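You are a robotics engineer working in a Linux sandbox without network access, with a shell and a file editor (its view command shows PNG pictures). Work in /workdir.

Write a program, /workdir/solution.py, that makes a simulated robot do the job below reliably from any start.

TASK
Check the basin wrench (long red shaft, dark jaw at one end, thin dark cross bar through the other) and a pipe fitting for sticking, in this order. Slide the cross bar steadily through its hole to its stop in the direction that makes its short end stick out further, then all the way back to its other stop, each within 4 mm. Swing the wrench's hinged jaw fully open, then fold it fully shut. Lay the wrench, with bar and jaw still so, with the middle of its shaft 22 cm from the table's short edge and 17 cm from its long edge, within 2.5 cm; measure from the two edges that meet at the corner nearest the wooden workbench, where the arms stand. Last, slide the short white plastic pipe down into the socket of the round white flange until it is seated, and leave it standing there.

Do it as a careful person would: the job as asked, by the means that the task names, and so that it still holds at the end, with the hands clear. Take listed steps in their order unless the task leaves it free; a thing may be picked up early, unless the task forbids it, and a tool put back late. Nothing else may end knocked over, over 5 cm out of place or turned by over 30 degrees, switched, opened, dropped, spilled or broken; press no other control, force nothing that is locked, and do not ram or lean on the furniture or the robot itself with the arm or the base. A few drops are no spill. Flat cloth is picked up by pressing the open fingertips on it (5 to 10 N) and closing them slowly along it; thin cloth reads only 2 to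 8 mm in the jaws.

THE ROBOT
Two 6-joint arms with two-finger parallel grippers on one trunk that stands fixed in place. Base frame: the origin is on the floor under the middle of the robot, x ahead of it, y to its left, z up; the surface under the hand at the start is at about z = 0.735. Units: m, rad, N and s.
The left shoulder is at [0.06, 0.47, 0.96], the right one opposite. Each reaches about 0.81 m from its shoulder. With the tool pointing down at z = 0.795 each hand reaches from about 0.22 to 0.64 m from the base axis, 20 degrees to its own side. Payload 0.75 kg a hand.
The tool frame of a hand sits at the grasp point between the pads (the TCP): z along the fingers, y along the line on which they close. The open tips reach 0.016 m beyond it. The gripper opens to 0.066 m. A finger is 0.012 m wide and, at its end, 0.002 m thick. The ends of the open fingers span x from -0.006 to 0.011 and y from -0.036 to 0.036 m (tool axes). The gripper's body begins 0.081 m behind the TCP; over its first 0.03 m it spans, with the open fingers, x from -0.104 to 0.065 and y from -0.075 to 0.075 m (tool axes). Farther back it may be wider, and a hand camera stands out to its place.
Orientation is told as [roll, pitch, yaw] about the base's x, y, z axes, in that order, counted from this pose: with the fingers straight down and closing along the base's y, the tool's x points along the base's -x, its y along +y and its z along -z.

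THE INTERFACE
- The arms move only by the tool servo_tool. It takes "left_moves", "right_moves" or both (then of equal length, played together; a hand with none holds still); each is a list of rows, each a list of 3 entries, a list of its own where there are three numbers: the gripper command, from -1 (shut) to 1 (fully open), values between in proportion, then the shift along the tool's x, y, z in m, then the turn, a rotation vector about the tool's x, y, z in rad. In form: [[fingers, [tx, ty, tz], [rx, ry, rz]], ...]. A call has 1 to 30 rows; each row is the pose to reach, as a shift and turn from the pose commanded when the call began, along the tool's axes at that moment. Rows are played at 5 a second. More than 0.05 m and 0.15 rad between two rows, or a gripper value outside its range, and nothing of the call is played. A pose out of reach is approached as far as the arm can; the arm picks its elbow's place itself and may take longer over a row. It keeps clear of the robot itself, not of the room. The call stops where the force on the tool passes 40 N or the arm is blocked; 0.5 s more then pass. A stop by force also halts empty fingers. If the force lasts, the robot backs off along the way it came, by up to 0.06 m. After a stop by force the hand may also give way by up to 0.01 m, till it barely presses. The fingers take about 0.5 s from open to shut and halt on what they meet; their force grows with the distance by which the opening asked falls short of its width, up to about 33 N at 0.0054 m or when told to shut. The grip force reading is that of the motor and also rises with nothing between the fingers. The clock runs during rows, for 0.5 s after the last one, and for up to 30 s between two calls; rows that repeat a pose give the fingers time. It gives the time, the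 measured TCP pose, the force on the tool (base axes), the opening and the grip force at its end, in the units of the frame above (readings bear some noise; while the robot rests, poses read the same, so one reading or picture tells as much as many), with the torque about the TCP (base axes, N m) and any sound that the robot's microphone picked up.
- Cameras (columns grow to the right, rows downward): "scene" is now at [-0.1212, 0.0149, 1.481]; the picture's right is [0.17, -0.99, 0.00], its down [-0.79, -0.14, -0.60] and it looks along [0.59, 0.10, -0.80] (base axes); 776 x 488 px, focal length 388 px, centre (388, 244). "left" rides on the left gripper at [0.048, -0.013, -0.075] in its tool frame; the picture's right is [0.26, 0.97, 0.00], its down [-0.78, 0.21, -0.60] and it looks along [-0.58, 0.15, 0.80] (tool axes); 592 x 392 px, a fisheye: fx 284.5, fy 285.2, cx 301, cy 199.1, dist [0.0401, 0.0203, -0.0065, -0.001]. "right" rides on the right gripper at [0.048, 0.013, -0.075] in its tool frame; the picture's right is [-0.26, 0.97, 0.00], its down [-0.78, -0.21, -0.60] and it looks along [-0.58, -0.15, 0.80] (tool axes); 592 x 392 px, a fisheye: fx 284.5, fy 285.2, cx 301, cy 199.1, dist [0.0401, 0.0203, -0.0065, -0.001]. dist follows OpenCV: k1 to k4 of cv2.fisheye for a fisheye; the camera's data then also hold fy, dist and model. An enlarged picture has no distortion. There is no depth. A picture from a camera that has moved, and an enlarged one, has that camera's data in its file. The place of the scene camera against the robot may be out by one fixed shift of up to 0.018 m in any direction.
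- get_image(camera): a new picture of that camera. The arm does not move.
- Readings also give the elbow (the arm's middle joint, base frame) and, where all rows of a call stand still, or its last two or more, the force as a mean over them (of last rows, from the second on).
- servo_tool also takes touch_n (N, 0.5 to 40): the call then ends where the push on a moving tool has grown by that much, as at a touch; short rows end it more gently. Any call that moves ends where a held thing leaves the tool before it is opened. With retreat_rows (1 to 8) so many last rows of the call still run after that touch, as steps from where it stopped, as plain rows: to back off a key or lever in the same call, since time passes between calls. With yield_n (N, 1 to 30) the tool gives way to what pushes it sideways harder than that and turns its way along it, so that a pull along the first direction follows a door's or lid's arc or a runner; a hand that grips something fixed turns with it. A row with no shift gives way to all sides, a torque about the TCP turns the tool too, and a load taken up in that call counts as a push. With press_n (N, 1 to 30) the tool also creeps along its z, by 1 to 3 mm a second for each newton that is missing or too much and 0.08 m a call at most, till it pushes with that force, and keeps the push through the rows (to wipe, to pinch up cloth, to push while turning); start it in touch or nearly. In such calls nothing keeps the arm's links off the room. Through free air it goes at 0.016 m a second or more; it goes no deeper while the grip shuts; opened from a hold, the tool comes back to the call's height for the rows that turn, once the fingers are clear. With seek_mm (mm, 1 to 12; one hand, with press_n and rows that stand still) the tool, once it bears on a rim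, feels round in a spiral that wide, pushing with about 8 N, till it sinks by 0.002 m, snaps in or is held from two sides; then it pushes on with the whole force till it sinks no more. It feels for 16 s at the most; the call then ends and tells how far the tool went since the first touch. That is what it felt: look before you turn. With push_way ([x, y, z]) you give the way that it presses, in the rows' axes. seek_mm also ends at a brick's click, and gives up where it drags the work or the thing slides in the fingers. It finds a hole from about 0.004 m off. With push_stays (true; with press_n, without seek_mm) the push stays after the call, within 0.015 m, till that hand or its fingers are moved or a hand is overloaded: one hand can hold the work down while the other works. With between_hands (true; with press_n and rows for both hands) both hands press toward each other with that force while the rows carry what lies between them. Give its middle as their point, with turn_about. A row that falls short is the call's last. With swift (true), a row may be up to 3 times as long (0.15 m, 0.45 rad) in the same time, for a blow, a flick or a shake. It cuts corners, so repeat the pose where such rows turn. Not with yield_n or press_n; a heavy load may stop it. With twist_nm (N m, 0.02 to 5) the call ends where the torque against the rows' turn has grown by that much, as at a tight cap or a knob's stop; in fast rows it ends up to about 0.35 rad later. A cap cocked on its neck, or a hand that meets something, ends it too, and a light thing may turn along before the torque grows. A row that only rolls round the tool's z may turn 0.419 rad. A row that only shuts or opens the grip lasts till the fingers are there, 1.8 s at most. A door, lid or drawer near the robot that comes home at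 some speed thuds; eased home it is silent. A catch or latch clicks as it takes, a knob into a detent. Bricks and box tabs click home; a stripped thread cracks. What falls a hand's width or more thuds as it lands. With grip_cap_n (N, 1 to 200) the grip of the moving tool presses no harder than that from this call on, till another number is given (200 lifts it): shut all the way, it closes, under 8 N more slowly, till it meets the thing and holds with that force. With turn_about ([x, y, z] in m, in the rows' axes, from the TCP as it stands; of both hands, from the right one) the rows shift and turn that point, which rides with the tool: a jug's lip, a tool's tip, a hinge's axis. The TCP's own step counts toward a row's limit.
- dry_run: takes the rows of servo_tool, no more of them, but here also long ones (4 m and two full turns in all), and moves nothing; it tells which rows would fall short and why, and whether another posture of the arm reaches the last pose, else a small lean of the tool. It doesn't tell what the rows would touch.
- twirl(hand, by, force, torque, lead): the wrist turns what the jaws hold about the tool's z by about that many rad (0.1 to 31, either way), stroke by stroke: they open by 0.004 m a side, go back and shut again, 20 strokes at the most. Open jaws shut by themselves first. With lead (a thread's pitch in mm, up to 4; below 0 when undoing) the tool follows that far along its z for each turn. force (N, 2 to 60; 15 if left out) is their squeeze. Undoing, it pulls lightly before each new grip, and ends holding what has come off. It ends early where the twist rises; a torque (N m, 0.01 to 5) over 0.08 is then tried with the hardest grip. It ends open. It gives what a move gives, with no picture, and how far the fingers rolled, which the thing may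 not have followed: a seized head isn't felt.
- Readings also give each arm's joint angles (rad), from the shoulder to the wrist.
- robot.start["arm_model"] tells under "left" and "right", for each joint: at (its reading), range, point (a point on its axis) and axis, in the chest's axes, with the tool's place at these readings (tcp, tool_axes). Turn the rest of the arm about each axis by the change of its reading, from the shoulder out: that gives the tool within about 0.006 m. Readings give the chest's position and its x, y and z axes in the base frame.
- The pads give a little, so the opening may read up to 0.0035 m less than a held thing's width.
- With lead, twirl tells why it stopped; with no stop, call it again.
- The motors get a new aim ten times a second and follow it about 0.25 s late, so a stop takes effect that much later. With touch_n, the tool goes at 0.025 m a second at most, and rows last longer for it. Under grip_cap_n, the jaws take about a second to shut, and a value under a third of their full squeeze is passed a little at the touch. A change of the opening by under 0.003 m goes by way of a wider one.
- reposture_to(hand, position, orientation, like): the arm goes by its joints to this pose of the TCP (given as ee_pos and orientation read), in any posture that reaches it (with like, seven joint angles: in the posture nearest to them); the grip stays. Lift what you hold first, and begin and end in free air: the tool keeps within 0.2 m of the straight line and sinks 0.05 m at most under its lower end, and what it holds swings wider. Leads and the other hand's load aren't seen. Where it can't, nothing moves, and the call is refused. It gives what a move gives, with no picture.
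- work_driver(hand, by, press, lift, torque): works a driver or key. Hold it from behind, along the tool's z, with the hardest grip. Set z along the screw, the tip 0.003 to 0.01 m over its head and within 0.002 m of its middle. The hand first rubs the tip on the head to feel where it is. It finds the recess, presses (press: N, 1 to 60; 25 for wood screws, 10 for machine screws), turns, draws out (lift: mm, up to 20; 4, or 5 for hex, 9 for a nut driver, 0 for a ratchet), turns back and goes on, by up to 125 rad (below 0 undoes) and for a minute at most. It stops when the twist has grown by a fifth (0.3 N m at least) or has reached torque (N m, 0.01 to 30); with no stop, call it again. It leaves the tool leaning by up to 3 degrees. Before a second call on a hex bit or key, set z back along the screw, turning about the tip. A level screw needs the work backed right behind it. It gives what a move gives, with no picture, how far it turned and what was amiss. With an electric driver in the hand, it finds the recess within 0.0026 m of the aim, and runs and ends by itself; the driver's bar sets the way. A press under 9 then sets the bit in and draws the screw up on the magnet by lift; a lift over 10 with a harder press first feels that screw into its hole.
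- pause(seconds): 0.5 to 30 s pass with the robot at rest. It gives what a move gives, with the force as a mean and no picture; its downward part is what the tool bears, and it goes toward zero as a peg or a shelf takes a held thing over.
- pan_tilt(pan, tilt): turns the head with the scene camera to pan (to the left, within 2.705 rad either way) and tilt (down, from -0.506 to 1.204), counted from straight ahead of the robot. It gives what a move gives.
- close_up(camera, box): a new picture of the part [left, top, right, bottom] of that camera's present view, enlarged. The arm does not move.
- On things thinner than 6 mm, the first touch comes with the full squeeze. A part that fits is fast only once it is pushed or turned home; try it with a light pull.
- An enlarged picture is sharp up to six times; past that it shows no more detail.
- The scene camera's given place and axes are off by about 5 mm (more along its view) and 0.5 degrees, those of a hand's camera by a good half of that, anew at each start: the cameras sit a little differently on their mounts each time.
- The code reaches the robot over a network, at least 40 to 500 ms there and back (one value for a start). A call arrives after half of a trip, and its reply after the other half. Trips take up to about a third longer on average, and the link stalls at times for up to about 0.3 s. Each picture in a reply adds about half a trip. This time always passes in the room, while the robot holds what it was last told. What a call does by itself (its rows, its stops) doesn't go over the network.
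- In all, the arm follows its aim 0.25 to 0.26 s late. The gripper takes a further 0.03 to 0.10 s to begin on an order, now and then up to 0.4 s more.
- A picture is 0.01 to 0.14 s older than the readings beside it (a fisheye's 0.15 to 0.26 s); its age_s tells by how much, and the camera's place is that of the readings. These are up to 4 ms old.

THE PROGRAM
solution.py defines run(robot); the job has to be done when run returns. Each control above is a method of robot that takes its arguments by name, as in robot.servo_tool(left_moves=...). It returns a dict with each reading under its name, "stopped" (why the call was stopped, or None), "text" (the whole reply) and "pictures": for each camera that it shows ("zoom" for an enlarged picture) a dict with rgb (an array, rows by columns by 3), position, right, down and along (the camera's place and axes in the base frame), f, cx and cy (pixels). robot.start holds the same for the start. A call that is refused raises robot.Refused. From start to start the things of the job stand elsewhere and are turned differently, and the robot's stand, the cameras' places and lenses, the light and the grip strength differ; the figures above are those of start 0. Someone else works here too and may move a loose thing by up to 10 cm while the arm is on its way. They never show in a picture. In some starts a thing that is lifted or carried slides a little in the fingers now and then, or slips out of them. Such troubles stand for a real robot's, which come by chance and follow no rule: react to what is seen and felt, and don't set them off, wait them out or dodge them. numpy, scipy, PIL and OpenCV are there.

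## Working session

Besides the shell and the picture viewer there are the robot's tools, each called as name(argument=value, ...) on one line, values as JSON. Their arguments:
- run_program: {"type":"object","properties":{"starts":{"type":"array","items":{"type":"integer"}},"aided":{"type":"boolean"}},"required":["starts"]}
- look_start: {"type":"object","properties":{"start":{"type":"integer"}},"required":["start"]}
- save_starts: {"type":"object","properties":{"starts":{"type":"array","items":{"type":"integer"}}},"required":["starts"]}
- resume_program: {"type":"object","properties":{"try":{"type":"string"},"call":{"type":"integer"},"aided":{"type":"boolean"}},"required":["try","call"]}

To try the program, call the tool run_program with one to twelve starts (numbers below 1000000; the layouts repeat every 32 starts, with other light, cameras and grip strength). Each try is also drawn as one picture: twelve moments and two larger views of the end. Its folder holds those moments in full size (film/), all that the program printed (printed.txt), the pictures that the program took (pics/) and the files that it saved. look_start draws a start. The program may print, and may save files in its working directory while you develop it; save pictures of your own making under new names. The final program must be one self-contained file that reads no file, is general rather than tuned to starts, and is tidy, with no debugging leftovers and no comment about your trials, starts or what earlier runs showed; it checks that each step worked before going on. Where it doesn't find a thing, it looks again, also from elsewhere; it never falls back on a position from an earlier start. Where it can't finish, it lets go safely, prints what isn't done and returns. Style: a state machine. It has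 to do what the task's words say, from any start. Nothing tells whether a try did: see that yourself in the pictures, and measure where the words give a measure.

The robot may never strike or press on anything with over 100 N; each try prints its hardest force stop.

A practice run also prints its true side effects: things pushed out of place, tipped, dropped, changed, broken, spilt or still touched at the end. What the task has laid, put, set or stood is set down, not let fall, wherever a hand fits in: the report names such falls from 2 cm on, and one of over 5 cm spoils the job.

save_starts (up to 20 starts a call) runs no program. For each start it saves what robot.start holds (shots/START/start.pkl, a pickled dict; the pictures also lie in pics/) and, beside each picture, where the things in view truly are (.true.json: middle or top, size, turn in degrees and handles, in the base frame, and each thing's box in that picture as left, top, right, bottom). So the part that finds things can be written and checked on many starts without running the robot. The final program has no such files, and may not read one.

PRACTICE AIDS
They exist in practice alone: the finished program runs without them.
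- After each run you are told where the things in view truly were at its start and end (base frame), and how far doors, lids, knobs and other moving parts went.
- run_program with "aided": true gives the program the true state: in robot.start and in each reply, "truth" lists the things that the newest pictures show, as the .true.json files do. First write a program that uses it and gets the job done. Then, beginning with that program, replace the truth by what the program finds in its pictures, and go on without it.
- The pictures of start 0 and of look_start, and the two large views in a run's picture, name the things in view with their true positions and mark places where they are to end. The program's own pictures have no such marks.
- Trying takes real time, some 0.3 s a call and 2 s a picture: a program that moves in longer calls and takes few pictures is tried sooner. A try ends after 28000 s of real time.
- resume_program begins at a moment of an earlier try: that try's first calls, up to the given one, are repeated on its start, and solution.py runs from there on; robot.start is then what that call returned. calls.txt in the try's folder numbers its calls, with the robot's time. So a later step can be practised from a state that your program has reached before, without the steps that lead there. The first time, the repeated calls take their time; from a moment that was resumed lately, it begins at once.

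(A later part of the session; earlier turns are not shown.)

run_program(starts=[428,429,430,431,432,433,434,435,436,437,438,439], aided=true)

```text
start 428: the program ran to its end; ended at 389 s after 175 calls; force stops 0; side effects: none; picture: runs/068_start428/film.png
truly, at the start (base frame, m): wrench cross bar middle [0.241, 0.063, 0.744], slid to 0.008 (shut 0.0, open 0.03); wrench jaw middle [0.46, 0.229, 0.746], turned to 0.2 degrees (shut 0.0, open 60.0); basin wrench middle [0.352, 0.134, 0.745], turned 46.0 degrees; white pipe stub middle [0.351, -0.069, 0.746], turned 53.0 degrees; socket flange middle [0.501, -0.068, 0.751], turned -131.0 degrees; bagged supply tube middle [0.379, 0.251, 0.745], turned 43.0 degrees; large roller wheel middle [0.537, 0.104, 0.747], turned to 0.7 degrees (shut 0.0, open 360.0); brad box middle [0.604, 0.317, 0.746], turned 108.0 degrees; rubber eraser block middle [0.552, -0.177, 0.747], turned 35.0 degrees; midget wrench pouch middle [0.622, 0.021, 0.738], turned 44.0 degrees; solder spool middle [0.681, 0.29, 0.756], turned 5.0 degrees; square key middle [0.58, -0.175, 0.742], turned -56.0 degrees; spline roller middle [0.625, 0.099, 0.747], turned -3.0 degrees; carpenter pencil middle [0.604, -0.139, 0.741], turned 27.0 degrees; rubber stopper middle [0.574, -0.202, 0.746], turned 45.0 degrees; steel coupler middle [0.604, -0.177, 0.744], turned 45.0 degrees
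truly, at the end (base frame, m): wrench cross bar middle [0.276, 0.056, 0.744], slid to 0.0015 (shut 0.0, open 0.03); wrench jaw middle [0.552, 0.043, 0.746], turned to 0.0 degrees (shut 0.0, open 60.0); basin wrench middle [0.408, 0.036, 0.745], turned 8.0 degrees; folding table top [0.778, -0.141, 0.735], turned -45.0 degrees; white pipe stub middle [0.503, -0.066, 0.796], turned -74.0 degrees; socket flange middle [0.503, -0.066, 0.751], turned -131.0 degrees; bagged supply tube middle [0.379, 0.251, 0.745], turned 43.0 degrees
truly, parts that move: wrench cross bar slides from 0 (shut) to 30 (open) mm: 8 at the start, -0 to 30 on the way, 1.5 at the end; wrench jaw turns from 0 (shut) to 60 (open) degrees: 0.2 at the start, -0 to 60 on the way, 0 at the end; large roller wheel turns from 0 (shut) to 360 (open) degrees: 0.7 at the start, 0.7 to 0.7 on the way, 0.7 at the end; small roller wheel turns from 0 (shut) to 360 (open) degrees: 0.4 at the start, 0.4 to 0.4 on the way, 0.4 at the end; left tool box latch turns from 0 (shut) to 100 (open) degrees: 84 at the start, 84 to 84 on the way, 84 at the end
The job is done.

start 429: the program ran to its end; ended at 414 s after 181 calls; force stops 0; side effects: none; picture: runs/068_start429/film.png
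truly, at the start (base frame, m): wrench cross bar middle [0.231, 0.023, 0.744], slid to 0.008 (shut 0.0, open 0.03); wrench jaw middle [0.45, 0.19, 0.746], turned to 0.2 degrees (shut 0.0, open 60.0); basin wrench middle [0.342, 0.094, 0.745], turned 46.0 degrees; white pipe stub middle [0.438, -0.064, 0.746], turned -138.0 degrees; socket flange middle [0.438, 0.071, 0.751], turned 30.0 degrees; bagged supply tube middle [0.344, 0.286, 0.745], turned 43.0 degrees; rubber eraser block middle [0.517, -0.142, 0.747], turned 35.0 degrees; square key middle [0.544, -0.14, 0.742], turned -56.0 degrees; rubber stopper middle [0.539, -0.167, 0.746], turned 45.0 degrees; dark nut middle [0.552, -0.13, 0.741], turned 45.0 degrees; brad box middle [0.569, 0.353, 0.746], turned 108.0 degrees; brass slug middle [0.565, -0.121, 0.741], turned 45.0 degrees; carpenter pencil middle [0.569, -0.104, 0.741], turned 27.0 degrees; steel coupler middle [0.569, -0.141, 0.744], turned 45.0 degrees; rubber washer middle [0.587, -0.12, 0.74], turned 45.0 degrees; large socket middle [0.601, -0.108, 0.748], turned 45.0 degrees
truly, at the end (base frame, m): wrench cross bar middle [0.353, -0.055, 0.744], slid to 0.0018 (shut 0.0, open 0.03); wrench jaw middle [0.369, 0.221, 0.746], turned to 0.2 degrees (shut 0.0, open 60.0); basin wrench middle [0.374, 0.076, 0.745], turned 97.0 degrees; folding table top [0.742, -0.106, 0.735], turned -45.0 degrees; white pipe stub middle [0.438, 0.074, 0.796], turned 110.0 degrees; socket flange middle [0.438, 0.074, 0.751], turned 29.0 degrees; bagged supply tube middle [0.344, 0.286, 0.745], turned 43.0 degrees; left tool box latch middle [0.701, -0.408, 0.924], turned to 84.0 degrees (shut 0.0, open 100.0); brad box middle [0.569, 0.353, 0.746], turned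 108.0 degrees
truly, parts that move: wrench cross bar slides from 0 (shut) to 30 (open) mm: 8 at the start, -0 to 30 on the way, 1.8 at the end; wrench jaw turns from 0 (shut) to 60 (open) degrees: 0.2 at the start, -0 to 60 on the way, 0.2 at the end; large roller wheel turns from 0 (shut) to 360 (open) degrees: 0.7 at the start, 0.7 to 0.7 on the way, 0.7 at the end; left tool box latch turns from 0 (shut) to 100 (open) degrees: 84 at the start, 84 to 84 on the way, 84 at the end; small roller wheel turns from 0 (shut) to 360 (open) degrees: 0.4 at the start, 0.4 to 0.4 on the way, 0.4 at the end
Trouble: the left arm was stopped: stopped in row 8 (left hand): the held thing left the tool; the commanded pose is now the measured one
The job is done.

start 430: the program ran to its end; ended at 536 s after 214 calls; force stops 0; side effects: none; picture: runs/068_start430/film.png
truly, at the start (base frame, m): wrench cross bar middle [0.267, 0.042, 0.744], slid to 0.008 (shut 0.0, open 0.03); wrench jaw middle [0.486, 0.209, 0.746], turned to 0.2 degrees (shut 0.0, open 60.0); basin wrench middle [0.378, 0.114, 0.745], turned 46.0 degrees; white pipe stub middle [0.325, -0.073, 0.746], turned 134.0 degrees; socket flange middle [0.449, 0.015, 0.751], turned 45.0 degrees; bagged supply tube middle [0.379, 0.251, 0.745], turned 43.0 degrees; brad box middle [0.604, 0.318, 0.746], turned 108.0 degrees; large roller wheel middle [0.537, 0.104, 0.747], turned to 0.7 degrees (shut 0.0, open 360.0); rubber eraser block middle [0.552, -0.177, 0.747], turned 35.0 degrees; solder spool middle [0.681, 0.29, 0.756], turned 5.0 degrees; rubber stopper middle [0.574, -0.202, 0.746], turned 45.0 degrees; carpenter pencil middle [0.604, -0.139, 0.741], turned 27.0 degrees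; midget wrench pouch middle [0.622, 0.021, 0.738], turned 44.0 degrees; steel coupler middle [0.604, -0.176, 0.744], turned 45.0 degrees; spline roller middle [0.625, 0.1, 0.747], turned -3.0 degrees; rubber washer middle [0.623, -0.155, 0.74], turned 45.0 degrees
truly, at the end (base frame, m): wrench cross bar middle [0.302, -0.029, 0.744], slid to 0.0004 (shut 0.0, open 0.03); wrench jaw middle [0.509, 0.155, 0.746], turned to 0.0 degrees (shut 0.0, open 60.0); basin wrench middle [0.41, 0.049, 0.745], turned 52.0 degrees; folding table top [0.778, -0.141, 0.735], turned -45.0 degrees; white pipe stub middle [0.414, -0.049, 0.796], turned 175.0 degrees; socket flange middle [0.414, -0.049, 0.751], turned 46.0 degrees; bagged supply tube middle [0.379, 0.251, 0.745], turned 43.0 degrees
truly, parts that move: wrench cross bar slides from 0 (shut) to 30 (open) mm: 8 at the start, -0 to 30 on the way, 0.4 at the end; wrench jaw turns from 0 (shut) to 60 (open) degrees: 0.2 at the start, -0 to 60 on the way, 0 at the end; large roller wheel turns from 0 (shut) to 360 (open) degrees: 0.7 at the start, 0.7 to 0.7 on the way, 0.7 at the end; small roller wheel turns from 0 (shut) to 360 (open) degrees: 0.4 at the start, 0.4 to 0.4 on the way, 0.4 at the end
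Trouble: the flange is not where it was
The job is done.

start 431: the program ran to its end; ended at 394 s after 178 calls; force stops 0; side effects: none; picture: runs/068_start431/film.png
truly, at the start (base frame, m): wrench cross bar middle [0.239, 0.049, 0.744], slid to 0.008 (shut 0.0, open 0.03); wrench jaw middle [0.458, 0.216, 0.746], turned to 0.2 degrees (shut 0.0, open 60.0); basin wrench middle [0.35, 0.121, 0.745], turned 46.0 degrees; white pipe stub middle [0.301, -0.054, 0.746], turned -72.0 degrees; socket flange middle [0.512, -0.052, 0.751], turned 42.0 degrees; bagged supply tube middle [0.379, 0.251, 0.745], turned 43.0 degrees; brad box middle [0.604, 0.317, 0.746], turned 108.0 degrees; large roller wheel middle [0.537, 0.104, 0.747], turned to 0.7 degrees (shut 0.0, open 360.0); rubber eraser block middle [0.552, -0.177, 0.747], turned 35.0 degrees; square key middle [0.58, -0.175, 0.742], turned -56.0 degrees; rubber stopper middle [0.574, -0.202, 0.746], turned 45.0 degrees; carpenter pencil middle [0.604, -0.139, 0.741], turned 27.0 degrees; solder spool middle [0.681, 0.29, 0.756], turned 5.0 degrees; brass slug middle [0.6, -0.157, 0.741], turned 45.0 degrees; midget wrench pouch middle [0.622, 0.021, 0.738], turned 44.0 degrees; steel coupler middle [0.604, -0.177, 0.744], turned 45.0 degrees
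truly, at the end (base frame, m): wrench cross bar middle [0.398, -0.092, 0.744], slid to 0.0004 (shut 0.0, open 0.03); wrench jaw middle [0.413, 0.184, 0.746], turned to 0.0 degrees (shut 0.0, open 60.0); basin wrench middle [0.419, 0.04, 0.745], turned 98.0 degrees; folding table top [0.778, -0.141, 0.735], turned -45.0 degrees; white pipe stub middle [0.514, -0.051, 0.796], turned 102.0 degrees; socket flange middle [0.514, -0.051, 0.751], turned 43.0 degrees; bagged supply tube middle [0.379, 0.251, 0.745], turned 43.0 degrees
truly, parts that move: wrench cross bar slides from 0 (shut) to 30 (open) mm: 8 at the start, -0 to 30 on the way, 0.4 at the end; wrench jaw turns from 0 (shut) to 60 (open) degrees: 0.2 at the start, -0 to 60 on the way, 0 at the end; large roller wheel turns from 0 (shut) to 360 (open) degrees: 0.7 at the start, 0.7 to 0.7 on the way, 0.7 at the end; small roller wheel turns from 0 (shut) to 360 (open) degrees: 0.4 at the start, 0.4 to 0.4 on the way, 0.4 at the end; left tool box latch turns from 0 (shut) to 100 (open) degrees: 84 at the start, 84 to 84 on the way, 84 at the end
The job is done.

start 432: the program ran to its end; ended at 471 s after 170 calls; force stops 0; side effects: none; picture: runs/068_start432/film.png
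truly, at the start (base frame, m): wrench cross bar middle [0.298, 0.009, 0.744], slid to 0.008 (shut 0.0, open 0.03); wrench jaw middle [0.517, 0.176, 0.746], turned to 0.2 degrees (shut 0.0, open 60.0); basin wrench middle [0.409, 0.081, 0.745], turned 46.0 degrees; white pipe stub middle [0.456, -0.153, 0.746], turned 33.0 degrees; socket flange middle [0.453, -0.008, 0.751], turned -24.0 degrees; bagged supply tube middle [0.379, 0.251, 0.745], turned 43.0 degrees; large roller wheel middle [0.537, 0.104, 0.747], turned to 0.7 degrees (shut 0.0, open 360.0); brad box middle [0.604, 0.317, 0.746], turned 108.0 degrees; spline roller middle [0.625, 0.099, 0.747], turned -3.0 degrees; solder spool middle [0.681, 0.29, 0.756], turned 5.0 degrees; torpedo level middle [0.683, 0.198, 0.747], turned 136.0 degrees; rubber eraser block middle [0.552, -0.177, 0.747], turned 35.0 degrees; midget wrench pouch middle [0.622, 0.021, 0.738], turned 44.0 degrees; large screwdriver middle [0.639, 0.158, 0.748], turned 153.0 degrees
truly, at the end (base frame, m): wrench cross bar middle [0.308, -0.036, 0.744], slid to 0.0 (shut 0.0, open 0.03); wrench jaw middle [0.514, 0.148, 0.746], turned to 0.0 degrees (shut 0.0, open 60.0); basin wrench middle [0.416, 0.042, 0.745], turned 53.0 degrees; folding table top [0.778, -0.141, 0.735], turned -45.0 degrees; white pipe stub middle [0.455, -0.005, 0.796], turned -21.0 degrees; socket flange middle [0.455, -0.005, 0.751], turned -24.0 degrees; bagged supply tube middle [0.379, 0.251, 0.745], turned 43.0 degrees
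truly, parts that move: wrench cross bar slides from 0 (shut) to 30 (open) mm: 8 at the start, -0 to 30 on the way, 0 at the end; wrench jaw turns from 0 (shut) to 60 (open) degrees: 0.2 at the start, -0 to 60 on the way, 0 at the end; large roller wheel turns from 0 (shut) to 360 (open) degrees: 0.7 at the start, 0.7 to 0.7 on the way, 0.7 at the end; small roller wheel turns from 0 (shut) to 360 (open) degrees: 0.4 at the start, 0.4 to 0.4 on the way, 0.4 at the end
Trouble: the basin wrench is not where it was
The job is done.

start 433: the program ran to its end; ended at 531 s after 215 calls; force stops 0; side effects: none; picture: runs/068_start433/film.png
truly, at the start (base frame, m): wrench cross bar middle [0.246, -0.012, 0.744], slid to 0.008 (shut 0.0, open 0.03); wrench jaw middle [0.465, 0.155, 0.746], turned to 0.2 degrees (shut 0.0, open 60.0); basin wrench middle [0.357, 0.06, 0.745], turned 46.0 degrees; white pipe stub middle [0.39, -0.124, 0.746], turned 102.0 degrees; socket flange middle [0.447, 0.02, 0.751], turned 87.0 degrees; bagged supply tube middle [0.379, 0.251, 0.745], turned 43.0 degrees; rubber eraser block middle [0.552, -0.177, 0.747], turned 35.0 degrees; square key middle [0.58, -0.175, 0.742], turned -56.0 degrees; rubber stopper middle [0.574, -0.202, 0.746], turned 45.0 degrees; dark nut middle [0.588, -0.166, 0.741], turned 45.0 degrees; brass slug middle [0.6, -0.157, 0.741], turned 45.0 degrees; carpenter pencil middle [0.604, -0.139, 0.741], turned 27.0 degrees; steel coupler middle [0.604, -0.177, 0.744], turned 45.0 degrees; rubber washer middle [0.623, -0.156, 0.74], turned 45.0 degrees; large roller wheel middle [0.537, 0.104, 0.747], turned to 0.7 degrees (shut 0.0, open 360.0); large socket middle [0.636, -0.143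, 0.748], turned 45.0 degrees
truly, at the end (base frame, m): wrench cross bar middle [0.305, -0.038, 0.744], slid to 0.0006 (shut 0.0, open 0.03); wrench jaw middle [0.504, 0.154, 0.746], turned to -0.0 degrees (shut 0.0, open 60.0); basin wrench middle [0.41, 0.044, 0.745], turned 55.0 degrees; folding table top [0.778, -0.141, 0.735], turned -45.0 degrees; white pipe stub middle [0.472, 0.031, 0.796], turned -62.0 degrees; socket flange middle [0.472, 0.031, 0.751], turned 87.0 degrees; bagged supply tube middle [0.379, 0.251, 0.745], turned 43.0 degrees
truly, parts that move: wrench cross bar slides from 0 (shut) to 30 (open) mm: 8 at the start, -0 to 30 on the way, 0.6 at the end; wrench jaw turns from 0 (shut) to 60 (open) degrees: 0.2 at the start, 0 to 60 on the way, -0 at the end; large roller wheel turns from 0 (shut) to 360 (open) degrees: 0.7 at the start, 0.7 to 0.7 on the way, 0.7 at the end; small roller wheel turns from 0 (shut) to 360 (open) degrees: 0.4 at the start, 0.4 to 0.4 on the way, 0.4 at the end; left tool box latch turns from 0 (shut) to 100 (open) degrees: 84 at the start, 84 to 84 on the way, 84 at the end
Trouble: the basin wrench is not where it was
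The job is done.

start 434: the program ran to its end; ended at 459 s after 176 calls; force stops 0; side effects: none; picture: runs/068_start434/film.png
truly, at the start (base frame, m): wrench cross bar middle [0.338, -0.007, 0.744], slid to 0.008 (shut 0.0, open 0.03); wrench jaw middle [0.557, 0.159, 0.746], turned to 0.2 degrees (shut 0.0, open 60.0); basin wrench middle [0.449, 0.064, 0.745], turned 46.0 degrees; white pipe stub middle [0.394, -0.111, 0.746], turned -172.0 degrees; socket flange middle [0.491, -0.04, 0.751], turned 133.0 degrees; bagged supply tube middle [0.379, 0.251, 0.745], turned 43.0 degrees; brad box middle [0.604, 0.317, 0.746], turned 108.0 degrees; solder spool middle [0.681, 0.29, 0.756], turned 5.0 degrees; rubber eraser block middle [0.552, -0.177, 0.747], turned 35.0 degrees; large roller wheel middle [0.537, 0.104, 0.747], turned to 0.7 degrees (shut 0.0, open 360.0); square key middle [0.58, -0.175, 0.742], turned -56.0 degrees; rubber stopper middle [0.574, -0.202, 0.746], turned 45.0 degrees; torpedo level middle [0.683, 0.198, 0.747], turned 136.0 degrees; carpenter pencil middle [0.604, -0.139, 0.741], turned 27.0 degrees; brass slug middle [0.6, -0.157, 0.741], turned 45.0 degrees; steel coupler middle [0.604, -0.177, 0.744], turned 45.0 degrees
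truly, at the end (base frame, m): wrench cross bar middle [0.317, -0.049, 0.744], slid to 0.0002 (shut 0.0, open 0.03); wrench jaw middle [0.503, 0.155, 0.746], turned to 0.0 degrees (shut 0.0, open 60.0); basin wrench middle [0.417, 0.04, 0.745], turned 58.0 degrees; white pipe stub middle [0.489, -0.041, 0.796], turned 104.0 degrees; socket flange middle [0.489, -0.041, 0.751], turned 134.0 degrees; bagged supply tube middle [0.379, 0.251, 0.745], turned 43.0 degrees
truly, parts that move: wrench cross bar slides from 0 (shut) to 30 (open) mm: 8 at the start, -0 to 30 on the way, 0.2 at the end; wrench jaw turns from 0 (shut) to 60 (open) degrees: 0.2 at the start, -0 to 60 on the way, 0 at the end; large roller wheel turns from 0 (shut) to 360 (open) degrees: 0.7 at the start, 0.7 to 0.7 on the way, 0.7 at the end; small roller wheel turns from 0 (shut) to 360 (open) degrees: 0.4 at the start, 0.4 to 0.4 on the way, 0.4 at the end; left tool box latch turns from 0 (shut) to 100 (open) degrees: 84 at the start, 84 to 84 on the way, 84 at the end
The job is done.

start 435: the program ran to its end; ended at 602 s after 270 calls; force stops 0; side effects: none; picture: runs/068_start435/film.png
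truly, at the start (base frame, m): wrench cross bar middle [0.304, 0.067, 0.744], slid to 0.008 (shut 0.0, open 0.03); wrench jaw middle [0.523, 0.234, 0.746], turned to 0.2 degrees (shut 0.0, open 60.0); basin wrench middle [0.415, 0.139, 0.745], turned 46.0 degrees; white pipe stub middle [0.384, -0.049, 0.746], turned -117.0 degrees; socket flange middle [0.511, 0.026, 0.751], turned -45.0 degrees; bagged supply tube middle [0.379, 0.251, 0.745], turned 43.0 degrees; brad box middle [0.604, 0.317, 0.746], turned 108.0 degrees; large roller wheel middle [0.537, 0.104, 0.747], turned to 0.7 degrees (shut 0.0, open 360.0); solder spool middle [0.681, 0.29, 0.756], turned 5.0 degrees; torpedo level middle [0.683, 0.198, 0.747], turned 136.0 degrees; midget wrench pouch middle [0.622, 0.021, 0.738], turned 44.0 degrees; spline roller middle [0.625, 0.099, 0.747], turned -3.0 degrees; rubber stopper middle [0.574, -0.202, 0.746], turned 45.0 degrees; steel coupler middle [0.604, -0.177, 0.744], turned 45.0 degrees; large screwdriver middle [0.639, 0.158, 0.748], turned 153.0 degrees; bagged drain plug middle [0.765, 0.209, 0.775], turned -45.0 degrees
truly, at the end (base frame, m): wrench cross bar middle [0.447, -0.088, 0.744], slid to 0.0015 (shut 0.0, open 0.03); wrench jaw middle [0.349, 0.171, 0.746], turned to 3.3 degrees (shut 0.0, open 60.0); basin wrench middle [0.413, 0.041, 0.745], turned 121.0 degrees; white pipe stub middle [0.514, 0.025, 0.796], turned 109.0 degrees; socket flange middle [0.514, 0.025, 0.751], turned -45.0 degrees; bagged supply tube middle [0.377, 0.254, 0.745], turned 42.0 degrees
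truly, parts that move: wrench cross bar slides from 0 (shut) to 30 (open) mm: 8 at the start, -0 to 30 on the way, 1.5 at the end; wrench jaw turns from 0 (shut) to 60 (open) degrees: 0.2 at the start, -0 to 60 on the way, 3.3 at the end; large roller wheel turns from 0 (shut) to 360 (open) degrees: 0.7 at the start, 0.7 to 0.7 on the way, 0.7 at the end; small roller wheel turns from 0 (shut) to 360 (open) degrees: 0.4 at the start, 0.4 to 0.4 on the way, 0.4 at the end; left tool box latch turns from 0 (shut) to 100 (open) degrees: 84 at the start, 84 to 84 on the way, 84 at the end
Trouble: the basin wrench is not where it was
Trouble: the wrench is not at its place
The job is done.

start 436: the program ran to its end; ended at 850 s after 303 calls; force stops 0; side effects: emery strip tipped; emery strip was pushed out of place; picture: runs/068_start436/film.png
truly, at the start (base frame, m): wrench cross bar middle [0.305, 0.009, 0.744], slid to 0.008 (shut 0.0, open 0.03); wrench jaw middle [0.524, 0.176, 0.746], turned to 0.2 degrees (shut 0.0, open 60.0); basin wrench middle [0.415, 0.08, 0.745], turned 46.0 degrees; white pipe stub middle [0.396, -0.102, 0.746], turned 132.0 degrees; socket flange middle [0.476, -0.046, 0.751], turned -156.0 degrees; bagged supply tube middle [0.379, 0.251, 0.745], turned 43.0 degrees; rubber eraser block middle [0.552, -0.177, 0.747], turned 35.0 degrees; square key middle [0.58, -0.175, 0.742], turned -56.0 degrees; rubber stopper middle [0.574, -0.202, 0.746], turned 45.0 degrees; dark nut middle [0.588, -0.166, 0.741], turned 45.0 degrees; brass slug middle [0.6, -0.157, 0.741], turned 45.0 degrees; carpenter pencil middle [0.604, -0.139, 0.741], turned 27.0 degrees; steel coupler middle [0.604, -0.177, 0.744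], turned 45.0 degrees; large roller wheel middle [0.537, 0.104, 0.747], turned to 0.7 degrees (shut 0.0, open 360.0); rubber washer middle [0.623, -0.156, 0.74], turned 45.0 degrees; large socket middle [0.636, -0.143, 0.748], turned 45.0 degrees
truly, at the end (base frame, m): wrench cross bar middle [0.284, 0.04, 0.744], slid to 0.0001 (shut 0.0, open 0.03); wrench jaw middle [0.561, 0.05, 0.746], turned to -0.0 degrees (shut 0.0, open 60.0); basin wrench middle [0.418, 0.03, 0.745], turned 13.0 degrees; white pipe stub middle [0.472, 0.022, 0.745], turned -168.0 degrees; socket flange middle [0.469, -0.048, 0.751], turned -154.0 degrees; bagged supply tube middle [0.379, 0.251, 0.745], turned 43.0 degrees
truly, parts that move: wrench cross bar slides from 0 (shut) to 30 (open) mm: 8 at the start, -0 to 30 on the way, 0.1 at the end; wrench jaw turns from 0 (shut) to 60 (open) degrees: 0.2 at the start, -0 to 60 on the way, -0 at the end; large roller wheel turns from 0 (shut) to 360 (open) degrees: 0.7 at the start, 0.7 to 0.7 on the way, 0.7 at the end; small roller wheel turns from 0 (shut) to 360 (open) degrees: 0.4 at the start, 0.4 to 0.4 on the way, 0.4 at the end; left tool box latch turns from 0 (shut) to 100 (open) degrees: 84 at the start, 84 to 84 on the way, 84 at the end
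Trouble: the pipe is not seated
Trouble: the fingers came down on something
Trouble: the fingers came down on something
Trouble: the fingers came down on something
Trouble: the fingers came down on something
Trouble: the fingers came down on something
Trouble: the fingers came down on something
Not done: seat the pipe in the flange

start 437: the program ran to its end; ended at 464 s after 202 calls; force stops 0; side effects: none; picture: runs/068_start437/film.png
truly, at the start (base frame, m): wrench cross bar middle [0.278, 0.013, 0.744], slid to 0.008 (shut 0.0, open 0.03); wrench jaw middle [0.497, 0.18, 0.746], turned to 0.2 degrees (shut 0.0, open 60.0); basin wrench middle [0.388, 0.085, 0.745], turned 46.0 degrees; white pipe stub middle [0.397, -0.049, 0.746], turned -57.0 degrees; socket flange middle [0.472, 0.022, 0.751], turned -38.0 degrees; bagged supply tube middle [0.379, 0.251, 0.745], turned 43.0 degrees; rubber eraser block middle [0.552, -0.177, 0.747], turned 35.0 degrees; square key middle [0.58, -0.175, 0.742], turned -56.0 degrees; rubber stopper middle [0.574, -0.202, 0.746], turned 45.0 degrees; dark nut middle [0.588, -0.166, 0.741], turned 45.0 degrees; large roller wheel middle [0.537, 0.104, 0.747], turned to 0.7 degrees (shut 0.0, open 360.0); carpenter pencil middle [0.604, -0.139, 0.741], turned 27.0 degrees; brass slug middle [0.6, -0.157, 0.741], turned 45.0 degrees; steel coupler middle [0.604, -0.177, 0.744], turned 45.0 degrees; rubber washer middle [0.623, -0.156, 0.74], turned 45.0 degrees; large socket middle [0.636, -0.143, 0.748], turned 45.0 degrees
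truly, at the end (base frame, m): wrench cross bar middle [0.305, -0.036, 0.744], slid to 0.0 (shut 0.0, open 0.03); wrench jaw middle [0.512, 0.147, 0.746], turned to 0.0 degrees (shut 0.0, open 60.0); basin wrench middle [0.414, 0.041, 0.745], turned 52.0 degrees; folding table top [0.778, -0.141, 0.735], turned -45.0 degrees; white pipe stub middle [0.478, 0.03, 0.796], turned 48.0 degrees; socket flange middle [0.478, 0.03, 0.751], turned -36.0 degrees; bagged supply tube middle [0.379, 0.251, 0.745], turned 43.0 degrees
truly, parts that move: wrench cross bar slides from 0 (shut) to 30 (open) mm: 8 at the start, -0 to 30 on the way, 0 at the end; wrench jaw turns from 0 (shut) to 60 (open) degrees: 0.2 at the start, -0 to 60 on the way, 0 at the end; large roller wheel turns from 0 (shut) to 360 (open) degrees: 0.7 at the start, 0.7 to 0.7 on the way, 0.7 at the end; small roller wheel turns from 0 (shut) to 360 (open) degrees: 0.4 at the start, 0.4 to 0.4 on the way, 0.4 at the end
The job is done.

start 438: the program ran to its end; ended at 442 s after 187 calls; force stops 0; side effects: none; picture: runs/068_start438/film.png
truly, at the start (base frame, m): wrench cross bar middle [0.231, 0.05, 0.744], slid to 0.008 (shut 0.0, open 0.03); wrench jaw middle [0.45, 0.217, 0.746], turned to 0.2 degrees (shut 0.0, open 60.0); basin wrench middle [0.342, 0.121, 0.745], turned 46.0 degrees; white pipe stub middle [0.523, -0.075, 0.746], turned 51.0 degrees; socket flange middle [0.395, -0.008, 0.751], turned 43.0 degrees; bagged supply tube middle [0.379, 0.251, 0.745], turned 43.0 degrees; brad box middle [0.604, 0.318, 0.746], turned 108.0 degrees; solder spool middle [0.681, 0.29, 0.756], turned 5.0 degrees; large roller wheel middle [0.537, 0.104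, 0.747], turned to 0.7 degrees (shut 0.0, open 360.0); torpedo level middle [0.683, 0.199, 0.747], turned 136.0 degrees; rubber stopper middle [0.574, -0.202, 0.746], turned 45.0 degrees; spline roller middle [0.625, 0.1, 0.747], turned -3.0 degrees; steel coupler middle [0.604, -0.176, 0.744], turned 45.0 degrees; midget wrench pouch middle [0.622, 0.021, 0.738], turned 44.0 degrees; bagged drain plug middle [0.765, 0.21, 0.775], turned -45.0 degrees; large screwdriver middle [0.639, 0.158, 0.748], turned 153.0 degrees
truly, at the end (base frame, m): wrench cross bar middle [0.413, -0.094, 0.744], slid to 0.0 (shut 0.0, open 0.03); wrench jaw middle [0.39, 0.182, 0.746], turned to -0.0 degrees (shut 0.0, open 60.0); basin wrench middle [0.416, 0.04, 0.745], turned 105.0 degrees; white pipe stub middle [0.49, 0.009, 0.796], turned -69.0 degrees; socket flange middle [0.49, 0.009, 0.751], turned 40.0 degrees; bagged supply tube middle [0.379, 0.251, 0.745], turned 43.0 degrees
truly, parts that move: wrench cross bar slides from 0 (shut) to 30 (open) mm: 8 at the start, -0 to 30 on the way, 0 at the end; wrench jaw turns from 0 (shut) to 60 (open) degrees: 0.2 at the start, -0 to 60 on the way, -0 at the end; large roller wheel turns from 0 (shut) to 360 (open) degrees: 0.7 at the start, 0.7 to 0.7 on the way, 0.7 at the end; small roller wheel turns from 0 (shut) to 360 (open) degrees: 0.4 at the start, 0.4 to 0.4 on the way, 0.4 at the end; left tool box latch turns from 0 (shut) to 100 (open) degrees: 84 at the start, 84 to 84 on the way, 84 at the end
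Trouble: the flange is not where it was
The job is done.

start 439: the program ran to its end; ended at 417 s after 176 calls; force stops 0; side effects: none; picture: runs/068_start439/film.png
truly, at the start (base frame, m): wrench cross bar middle [0.265, -0.001, 0.744], slid to 0.008 (shut 0.0, open 0.03); wrench jaw middle [0.484, 0.166, 0.746], turned to 0.2 degrees (shut 0.0, open 60.0); basin wrench middle [0.376, 0.07, 0.745], turned 46.0 degrees; white pipe stub middle [0.455, -0.091, 0.746], turned -57.0 degrees; socket flange middle [0.511, 0.026, 0.751], turned -45.0 degrees; brad box middle [0.604, 0.317, 0.746], turned 108.0 degrees; bagged supply tube middle [0.379, 0.251, 0.745], turned 43.0 degrees; solder spool middle [0.681, 0.29, 0.756], turned 5.0 degrees; large roller wheel middle [0.537, 0.104, 0.747], turned to 0.7 degrees (shut 0.0, open 360.0); torpedo level middle [0.683, 0.198, 0.747], turned 136.0 degrees; rubber eraser block middle [0.552, -0.177, 0.747], turned 35.0 degrees; spline roller middle [0.625, 0.099, 0.747], turned -3.0 degrees; bagged drain plug middle [0.765, 0.209, 0.775], turned -45.0 degrees; square key middle [0.58, -0.175, 0.742], turned -56.0 degrees; rubber stopper middle [0.574, -0.202, 0.746], turned 45.0 degrees; large screwdriver middle [0.639, 0.158, 0.748], turned 153.0 degrees
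truly, at the end (base frame, m): wrench cross bar middle [0.344, -0.073, 0.744], slid to 0.001 (shut 0.0, open 0.03); wrench jaw middle [0.471, 0.173, 0.746], turned to -0.0 degrees (shut 0.0, open 60.0); basin wrench middle [0.417, 0.039, 0.745], turned 73.0 degrees; white pipe stub middle [0.509, 0.025, 0.796], turned -45.0 degrees; socket flange middle [0.509, 0.026, 0.751], turned -46.0 degrees; bagged supply tube middle [0.379, 0.251, 0.745], turned 43.0 degrees
truly, parts that move: wrench cross bar slides from 0 (shut) to 30 (open) mm: 8 at the start, -0 to 30 on the way, 1 at the end; wrench jaw turns from 0 (shut) to 60 (open) degrees: 0.2 at the start, -0 to 60 on the way, -0 at the end; large roller wheel turns from 0 (shut) to 360 (open) degrees: 0.7 at the start, 0.7 to 0.7 on the way, 0.7 at the end; small roller wheel turns from 0 (shut) to 360 (open) degrees: 0.4 at the start, 0.4 to 0.4 on the way, 0.4 at the end; left tool box latch turns from 0 (shut) to 100 (open) degrees: 84 at the start, 84 to 84 on the way, 84 at the end
The job is done.
```

```bash
cd /workdir; awk '/== seat_pipe/{n++} n>=1' runs/068_start436/out.txt | grep -v 'parts' | cut -c1-200 | head -90
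```

```text
== seat_pipe W 415,30,745 y13 t0 | 0.0001 | -0.0 | P 467,-159,746 y131 t19 | F 476,-46,751 y-156 t0
plan white pipe 0 0.48 right [ 51.  52.  73. -35.  65. 117.]
   track white pipe [(0.24, 0.88, [-1.0, -1.0, 0.0, -4.0])]
   down [-1.7  0.4 -1.1 -2.1  8.4 -0.7]
   down [-1.1 -0.2 -0.  -1.6  7.6 -0.2]
   down [-0.6 -0.9  0.3  2.9  1.1 -2.6]
   held 0.0206 [ 0.  -0.2  0.4  5.1 -2.7 -2. ] W 415,30,745 y13 t0 | 0.0001 | -0.0 | P 467,-160,746 y132 t18 | F 476,-46,751 y-156 t0
== find_socket W 415,30,745 y13 t0 | 0.0001 | -0.0 | P 505,-36,846 y-160 t123 | F 476,-46,751 y-156 t0
   pipe [-7.6  0.4  0.4  0.   7.8] 0.55
   socket [-0.8  1.  -1.2] [0.83, 0.84]
   off [21.2  4.6 24.7]  P 504,-38,840 y-161 t123 | F 476,-46,751 y-156 t0
== enter_socket W 415,30,745 y13 t0 | 0.0001 | -0.0 | P 504,-38,840 y-161 t123 | F 476,-46,751 y-156 t0
   weave [-2.2 -0.2 -4. ]  P 492,-38,808 y-160 t110 | F 476,-46,751 y-156 t0
== push_home W 415,30,745 y13 t0 | 0.0001 | -0.0 | P 492,-38,808 y-160 t110 | F 476,-46,751 y-156 t0
   in [-0.4  0.4 -0.6 -1.3  3.8 -0.3] W 415,30,745 y13 t0 | 0.0001 | -0.0 | P 480,-42,801 y-160 t122 | F 476,-46,751 y-156 t0
   in [ 1.   2.6  1.3  6.1 -6.7  2.8] W 415,30,745 y13 t0 | 0.0001 | -0.0 | P 482,-40,791 y-160 t123 | F 469,-47,751 y-155 t0
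   socket [-4.3 -1.1  2.3] [0.67, 0.68]
== check_all W 415,30,745 y13 t0 | 0.0001 | -0.0 | P 472,22,745 y-168 t91 | F 469,-47,751 y-155 t0
   stands [475.4 -56.3  -3.8  15.1  -6.5] [0.94, 0.83, 0.11]
   stands [475.4 -56.3  -3.8  15.4  -6.9] [0.94, 0.84, 0.11]
   stands [475.6 -56.1  -0.5 -24.3   0.7] [0.91, 0.87, 0.11]
   stands [475.4 -56.3  -3.8  15.2  -6.7] [0.94, 0.83, 0.11]
   stands [475.4 -56.3  -3.7  15.3  -7. ] [0.94, 0.82, 0.11]
   stands [471.5 -55.8  -3.  -42.3   1.6] [0.68, 0.53, 0.03]
   stands [475.5 -56.1  -0.5 -24.2   0.7] [0.91, 0.86, 0.11]
   stands [475.5 -56.2   7.9   0.4  15.9] [0.92, 0.83, 0.13]
   stands [477.1 -50.6   4.2 -37.9   0.4] [0.21, 0.41, 0.14]
Trouble: the pipe is not seated
== recover W 415,30,745 y13 t0 | 0.0001 | -0.0 | P 472,22,745 y-168 t91 | F 469,-47,751 y-155 t0
== survey W 415,30,745 y13 t0 | 0.0001 | -0.0 | P 472,22,745 y-168 t91 | F 469,-47,751 y-155 t0
   track basin wrench [(0.32, 0.69, [0.0, -0.0, 0.0, 0.0])]
   track flange [(0.7, 0.96, [1.0, -1.0, 0.0, 0.0])]
   stands [475.5 -56.1  -1.  -20.9   1.2] [0.92, 0.84, 0.1]
   stands [475.4 -56.4  -4.8  27.2  -6.6] [0.92, 0.83, 0.13]
   stands [475.5 -56.1  -0.1 -32.3   2.6] [0.94, 0.88, 0.1]
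   stands [475.4 -56.4  -4.7  27.   -7. ] [0.92, 0.83, 0.13]
   stands [471.4 -59.4  -2.3  11.8  -5.2] [0.32, 0.33, 0.11]
   stands [471.4 -55.8   2.9 -21.6   5.8] [0.68, 0.51, 0.1]
   stands [475.5 -56.2  11.  -32.9  15.9] [0.92, 0.82, 0.14]
   stands [475.5 -56.3  10.7  58.1   9.4] [0.92, 0.88, 0.14]
   stands [476.2 -50.5   4.5 -34.6   4.9] [0.26, 0.37, 0.13]
   track white pipe [(0.0, 0.16, [23.0, -22.0, 0.0, -159.0])]
   find white pipe [(0.23, 0.73, [0.479, 0.014]), (0.18, 0.72, [0.479, 0.014]), (0.15, 0.59, [0.693, 0.364]), (0.12, 0.62, [0.691, -0.454]), (0.11, 0.45, [0.613, 0.181])]
   track white pipe [(0.2, 0.89, [-0.0, -1.0, 0.0, -9.0])]
== seat_pipe W 415,30,745 y13 t0 | 0.0001 | -0.0 | P 472,22,745 y-168 t91 | F 469,-47,751 y-155 t0
plan white pipe 0 6.2 right [ 58.  53.  75. -55.  28.  93.]
   track white pipe [(0.23, 0.82, [1.0, -0.0, 0.0, 2.0])]
   down [-0.6 -0.3 -1.1 -8.9 -0.  -0.1]
   down [ 0.6  1.1  2.   3.5 -0.7  9. ]
   down [ 0.9  5.4  7.  19.1 -6.3  3.2]
Trouble: the fingers came down on something
== recover W 416,30,745 y13 t0 | 0.0001 | 0.0 | P 472,22,745 y-168 t91 | F 469,-47,751 y-155 t0
== survey W 416,30,745 y13 t0 | 0.0001 | -0.0 | P 472,22,745 y-168 t91 | F 469,-47,751 y-155 t0
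   track basin wrench [(0.31, 0.7, [0.0, 0.0, 0.0, 1.0])]
   track flange [(0.58, 0.96, [-0.0, -0.0, 0.0, 0.0])]
   stands [475.4 -56.3  -2.3  -2.1  -6.2] [0.93, 0.82, 0.11]
   stands [475.4 -56.4  -4.8  25.8  -3.9] [0.92, 0.85, 0.13]
   stands [475.5 -56.1  -0.3 -32.7   6. ] [0.91, 0.88, 0.11]
   stands [475.4 -56.3  -2.3  -2.3  -6.4] [0.93, 0.88, 0.11]
   stands [471.2 -59.4  -2.2  13.6  -5.4] [0.34, 0.32, 0.12]
   stands [471.3 -55.8   3.6 -32.6  10.1] [0.68, 0.52, 0.12]
   stands [475.5 -56.3   7.7  12.3  10.2] [0.93, 0.89, 0.09]
   stands [475.5 -56.3   8.1  10.6   8.4] [0.93, 0.89, 0.09]
   stands [477.8 -50.8   3.2 -37.    2.8] [0.26, 0.34, 0.14]
   track white pipe [(0.17, 0.88, [-1.0, 0.0, 0.0, -2.0])]
== seat_pipe W 416,30,745 y13 t0 | 0.0001 | -0.0 | P 472,22,745 y-168 t91 | F 469,-47,751 y-155 t0
plan white pipe 0 6.8 right [ 58.  53.  75. -55.  28.  93.]
   track white pipe [(0.21, 0.85, [1.0, -0.0, 0.0, 5.0])]
   down [-1.7 -1.2 -2.3 -7.5  6.3 -2.9]
   down [-0.7  0.2  1.2  0.4 -0.1 -0.3]
   down [  1.    4.8   8.   19.6 -10.2   3.4]
Trouble: the fingers came down on something
== recover W 416,30,745 y13 t0 | 0.0001 | -0.0 | P 472,22,745 y-168 t91 | F 469,-47,751 y-155 t0
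== survey W 416,30,745 y13 t0 | 0.0001 | -0.0 | P 472,22,745 y-168 t91 | F 469,-47,751 y-155 t0
   track basin wrench [(0.29, 0.7, [0.0, 0.0, 0.0, 0.0])]
   track flange [(0.58, 0.96, [0.0, 0.0, 0.0, 0.0])]
   stands [475.4 -56.3  -2.2  -5.5  -2.3] [0.92, 0.82, 0.1]
   stands [475.4 -56.4  -4.4  24.2  -6.2] [0.92, 0.85, 0.12]
   stands [475.5 -56.1  -0.4 -26.4  -0. ] [0.92, 0.84, 0.1]
   stands [475.4 -56.3  -2.2  -5.5  -2.3] [0.92, 0.83, 0.11]
   stands [471.2 -59.5  -3.7  28.1  -5.1] [0.33, 0.25, 0.15]
   stands [471.3 -55.8   3.5 -26.7   4.8] [0.7, 0.53, 0.1]
   stands [475.5 -56.3   5.3  -3.1   8.6] [0.93, 0.85, 0.07]
   stands [479.3 -62.3   6.5  12.8   8.3] [0.15, 0.25, 0.17]
   stands [476.8 -50.6   1.7 -19.6  12.4] [0.24, 0.39, 0.12]
   track white pipe [(0.18, 0.88, [-1.0, 0.0, 0.0, -5.0])]
== seat_pipe W 416,30,745 y13 t0 | 0.0001 | -0.0 | P 472,22,745 y-168 t91 | F 469,-47,751 y-155 t0
plan white pipe 0 6.86 right [ 56.  58.  65. -46.  30.  82.]
   track white pipe [(0.3, 0.9, [1.0, -0.0, 0.0, 4.0])]
   down [-0.5 -0.6 -0.7 -0.9  3.8  1.8]
```

```bash
cd /workdir && awk '/== lay_wrench/{n++} n>=1' runs/068_start435/out.txt | grep -v 'down\|weave\|find' | cut -c1-190 | head -90
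```

```text
== lay_wrench W 399,138,745 y51 t0 | 0.0007 | -0.0 | P 384,-49,746 y-117 t0 | F 511,26,751 y-45 t0
berth 1.02 [-4.  8.] 51.0
plan basin wrench 0 0.21 left [43. 41. 90.  0. 49. 95.]
   track basin wrench [(0.46, 0.69, [0.0, -1.0, 0.0, -1.0])]
   parts [0.61, 0.0, 0.82] [ 0.3  0.4  0.   1.2 10.  23.1] slide 1.6 jaw -2.0 -0.9 0.87
   held 0.0169 [ 0.5 -1.3  0.  -1.7 -2.8 -0.8] W 400,137,745 y51 t0 | 0.001 | -0.0 | P 384,-49,746 y-117 t0 | F 511,26,751 y-45 t0
   lifted 0.018 [-0.3 -0.2 -1.   1.8  2.  -0.8] W 399,138,762 y51 t0 | 0.001 | -0.0 | P 384,-49,746 y-117 t0 | F 511,26,751 y-45 t0
   carried [ 0.6 -1.4 -0.   0.9 -3.1  4.3] 0.0169 W 412,48,763 y51 t0 | 0.001 | 0.0 | P 384,-49,746 y-117 t0 | F 511,26,751 y-45 t0
   set [ 1.7 -1.6  0.4 -2.4 -0.9 -0.6] W 413,47,745 y51 t0 | 0.001 | 0.0 | P 384,-49,746 y-117 t0 | F 511,26,751 y-45 t0
   track basin wrench [(0.39, 0.74, [3.0, -1.0, 0.0, 1.0])]
   parts [0.66, 0.0, 0.88] [ 0.3  0.4  0.   1.1 10.  22.1] slide 1.6 jaw -2.6 -1.7 0.89
== check_wrench W 413,47,745 y51 t0 | 0.001 | 0.0 | P 384,-49,746 y-117 t0 | F 511,26,751 y-45 t0
   track basin wrench [(0.39, 0.74, [1.0, -1.0, 0.0, 7.0])]
   parts [0.63, 0.68, 0.94] [ 0.1  0.1  0.   0.9  0.4 10.4] slide 0.0 jaw 0.1 -0.4 0.94
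off goal [-0.1  6.7]
== survey W 413,47,745 y51 t0 | 0.001 | 0.0 | P 384,-49,746 y-117 t0 | F 511,26,751 y-45 t0
   track basin wrench [(0.4, 0.73, [-0.0, -1.0, 0.0, 2.0])]
   parts [0.63, 0.69, 0.93] [ 0.1  0.1  0.   0.9  0.4 10.5] slide 0.1 jaw 0.0 -0.5 0.94
   track flange [(0.69, 0.95, [-0.0, -0.0, 0.0, 0.0])]
   track white pipe [(0.3, 0.98, [-0.0, 0.0, 0.0, 1.0])]
== seat_pipe W 413,47,745 y51 t0 | 0.001 | 0.0 | P 384,-49,746 y-117 t0 | F 511,26,751 y-45 t0
plan white pipe 0 1.01 right [ 42.  46.  79.  30.  47. -36.]
   track white pipe [(0.33, 0.89, [0.0, 2.0, 0.0, -1.0])]
   held 0.0205 [ 0.5  0.8 -0.4  4.7  0.6 -6.5] W 384,110,745 y52 t0 | 0.001 | 0.0 | P 384,-47,746 y-118 t0 | F 511,26,751 y-45 t0
   lifted 0.018 [ 0.7 -0.5 -1.   2.  -1.6 -5.8] W 384,110,745 y52 t0 | 0.001 | 0.0 | P 384,-48,763 y-118 t0 | F 511,26,751 y-45 t0
   carried [-0.9  1.  -0.5  1.   1.4  8.7] 0.0205 W 384,110,745 y52 t0 | 0.001 | 0.0 | P 442,-48,763 y-174 t1 | F 511,26,751 y-45 t0
   set [ 0.9  0.2 -0.1  4.3 -2.7  1.8] W 384,110,745 y52 t0 | 0.001 | 0.0 | P 443,-49,746 y-174 t0 | F 511,26,751 y-45 t0
   track white pipe [(0.39, 0.93, [-3.0, 1.0, 0.0, 5.0])]
== seat_pipe W 384,110,745 y52 t0 | 0.001 | 0.0 | P 444,-48,746 y-174 t0 | F 511,26,751 y-45 t0
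plan white pipe 0 0.89 right [ 55.  47.  82. -41.  37.  80.]
   track white pipe [(0.27, 0.8, [3.0, 2.0, 0.0, -6.0])]
   held 0.02 [ 0.4  0.7 -0.4  0.7 -3.1 -0.3] W 384,110,745 y52 t0 | 0.001 | 0.0 | P 445,-47,746 y-174 t1 | F 511,26,751 y-45 t0
   pipe [ 2.   0.  -2.5  0.  -4.6] 0.91
   socket [ 0.3  0.3 -3. ] [0.95, 0.82]
   off [21.4 11.3 20.1]  P 531,38,840 y65 t89 | F 511,26,751 y-45 t0
== enter_socket W 384,110,745 y52 t0 | 0.001 | 0.0 | P 531,38,840 y65 t89 | F 511,26,751 y-45 t0
== push_home W 384,110,745 y52 t0 | 0.001 | 0.0 | P 522,33,815 y31 t74 | F 511,26,751 y-45 t0
   in [ 0.7  0.8  2.2  2.2 -3.8 -4. ] W 384,110,745 y52 t0 | 0.001 | 0.0 | P 511,26,808 y66 t89 | F 510,25,751 y-45 t0
   in [ 3.1  0.5  2.1 11.2 -5.8 -3.5] W 384,110,745 y52 t0 | 0.001 | 0.0 | P 514,25,796 y63 t89 | F 513,24,751 y-45 t0
   socket [ 1.8 -0.4  0.1] [1.0, 0.96]
== check_all W 384,110,745 y52 t0 | 0.001 | 0.0 | P 514,25,796 y109 t90 | F 514,25,751 y-45 t0
   stands [517.4  17.6  -0.6  -6.    9.8] [0.89, 0.81, 0.97]
   track basin wrench []
Trouble: the wrench is not at its place
== recover W 384,110,745 y52 t0 | 0.001 | 0.0 | P 514,25,796 y109 t90 | F 514,25,751 y-45 t0
== survey W 384,110,745 y52 t0 | 0.001 | 0.0 | P 514,25,796 y109 t90 | F 514,25,751 y-45 t0
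   track basin wrench []
   parts [0.68, 0.85, 0.93] [ 0.2  0.2  0.   1.4  1.  14.9] slide -1.9 jaw 1.1 0.2 0.95
   track basin wrench [(0.4, 0.78, [0.0, 0.0, 0.0, -1.0])]
   parts [0.64, 0.87, 0.93] [ 0.1  0.1  0.   0.9  0.3 10.8] slide 0.9 jaw -0.3 -0.4 0.95
   track flange [(0.36, 0.73, [1.0, 0.0, 0.0, 0.0])]
   stands [517.4  17.6  -0.6  -5.7   9.7] [0.89, 0.82, 0.98]
== check_wrench W 384,110,745 y52 t0 | 0.001 | 0.0 | P 514,25,796 y109 t90 | F 514,25,751 y-45 t0
   track basin wrench [(0.48, 0.78, [-0.0, -0.0, 0.0, -0.0])]
   parts [0.63, 0.86, 0.93] [ 0.1  0.1  0.   0.9  0.3 10.8] slide 0.9 jaw -0.3 -0.4 0.96
off goal [-29.7  69.7]
== survey W 384,110,745 y52 t0 | 0.001 | 0.0 | P 514,25,796 y109 t90 | F 514,25,751 y-45 t0
   track basin wrench [(0.48, 0.79, [-0.0, -0.0, 0.0, -0.0])]
   parts [0.63, 0.86, 0.93] [ 0.1  0.1  0.   0.9  0.3 10.8] slide 0.9 jaw -0.3 -0.4 0.95
   track flange [(0.35, 0.73, [-0.0, 0.0, 0.0, 0.0])]
   stands [517.4  17.6  -0.6  -5.8   9.7] [0.89, 0.82, 0.98]
== lay_wrench W 384,110,745 y52 t0 | 0.001 | 0.0 | P 514,25,796 y109 t90 | F 514,25,751 y-45 t0
berth 0.54 [0. 0.] 121.0
plan basin wrench 0 0.21 left [ 41.  42.  88.  19.  50. -98.]
   track basin wrench [(0.3, 0.66, [-1.0, -2.0, 0.0, -4.0])]
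   parts [0.52, 0.78, 0.0] [  0.2   0.2   0.    1.6   0.4 100. ] slide 1.5 jaw -0.4 -0.4 0.0
   held 0.0167 [ 0.5  0.4 -1.  -3.   1.  -2.5] W 385,109,745 y52 t0 | 0.0015 | 0.0 | P 514,25,796 y109 t90 | F 514,25,751 y-45 t0
   lifted 0.018 [-0.1 -0.3 -0.2 -2.4  0.3 -2.5] W 385,108,763 y52 t0 | 0.0015 | 0.0 | P 514,25,796 y109 t90 | F 514,25,751 y-45 t0
   carried [ 2.  -2.8  0.6 -2.  -2.  -3.4] 0.0167 W 416,38,764 y121 t0 | 0.0015 | 0.0 | P 514,25,796 y109 t90 | F 514,25,751 y-45 t0
   set [-0.4 -0.1  0.3  2.1  0.1 -1.1] W 413,41,745 y121 t0 | 0.0015 | 3.4 | P 514,25,796 y109 t90 | F 514,25,751 y-45 t0
   track basin wrench [(0.35, 0.68, [0.0, -0.0, 0.0, 0.0])]
   parts [0.56, 0.8, 0.0] [  0.2   0.2   0.    1.6   0.4 100. ] slide 1.9 jaw -0.4 -0.4 0.0
== check_wrench W 413,41,745 y121 t0 | 0.0015 | 3.3 | P 514,25,796 y109 t90 | F 514,25,751 y-45 t0
   track basin wrench [(0.32, 0.73, [0.0, 0.0, 0.0, 5.0])]
   parts [0.64, 0.92, 0.62] [0.1 0.1 0.  1.1 0.3 8.4] slide 1.7 jaw 6.1 3.6 0.75
off goal [ 0.5 -0.2]
== survey W 413,41,745 y121 t0 | 0.0015 | 3.3 | P 514,25,796 y109 t90 | F 514,25,751 y-45 t0
   track basin wrench [(0.33, 0.73, [0.0, -0.0, 0.0, -0.0])]
   parts [0.67, 0.82, 0.68] [0.1 0.1 0.  1.1 0.4 8.2] slide -2.5 jaw 7.1 3.3 0.74
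   track flange [(0.36, 0.73, [-0.0, 0.0, 0.0, 0.0])]
   stands [517.4  17.6  -0.6  -5.8   9.3] [0.9, 0.84, 0.98]
== check_all W 413,41,745 y121 t0 | 0.0015 | 3.3 | P 514,25,796 y109 t90 | F 514,25,751 y-45 t0
   stands [517.4  17.6  -0.6  -5.8   9.2] [0.9, 0.84, 0.98]
   track basin wrench [(0.32, 0.72, [-0.0, 0.0, 0.0, 0.0])]
   parts [0.67, 0.82, 0.69] [0.1 0.1 0.  1.1 0.4 8.1] slide -2.5 jaw 7.1 3.3 0.74
off goal [ 0.9 -0.6]
The job is done.
```

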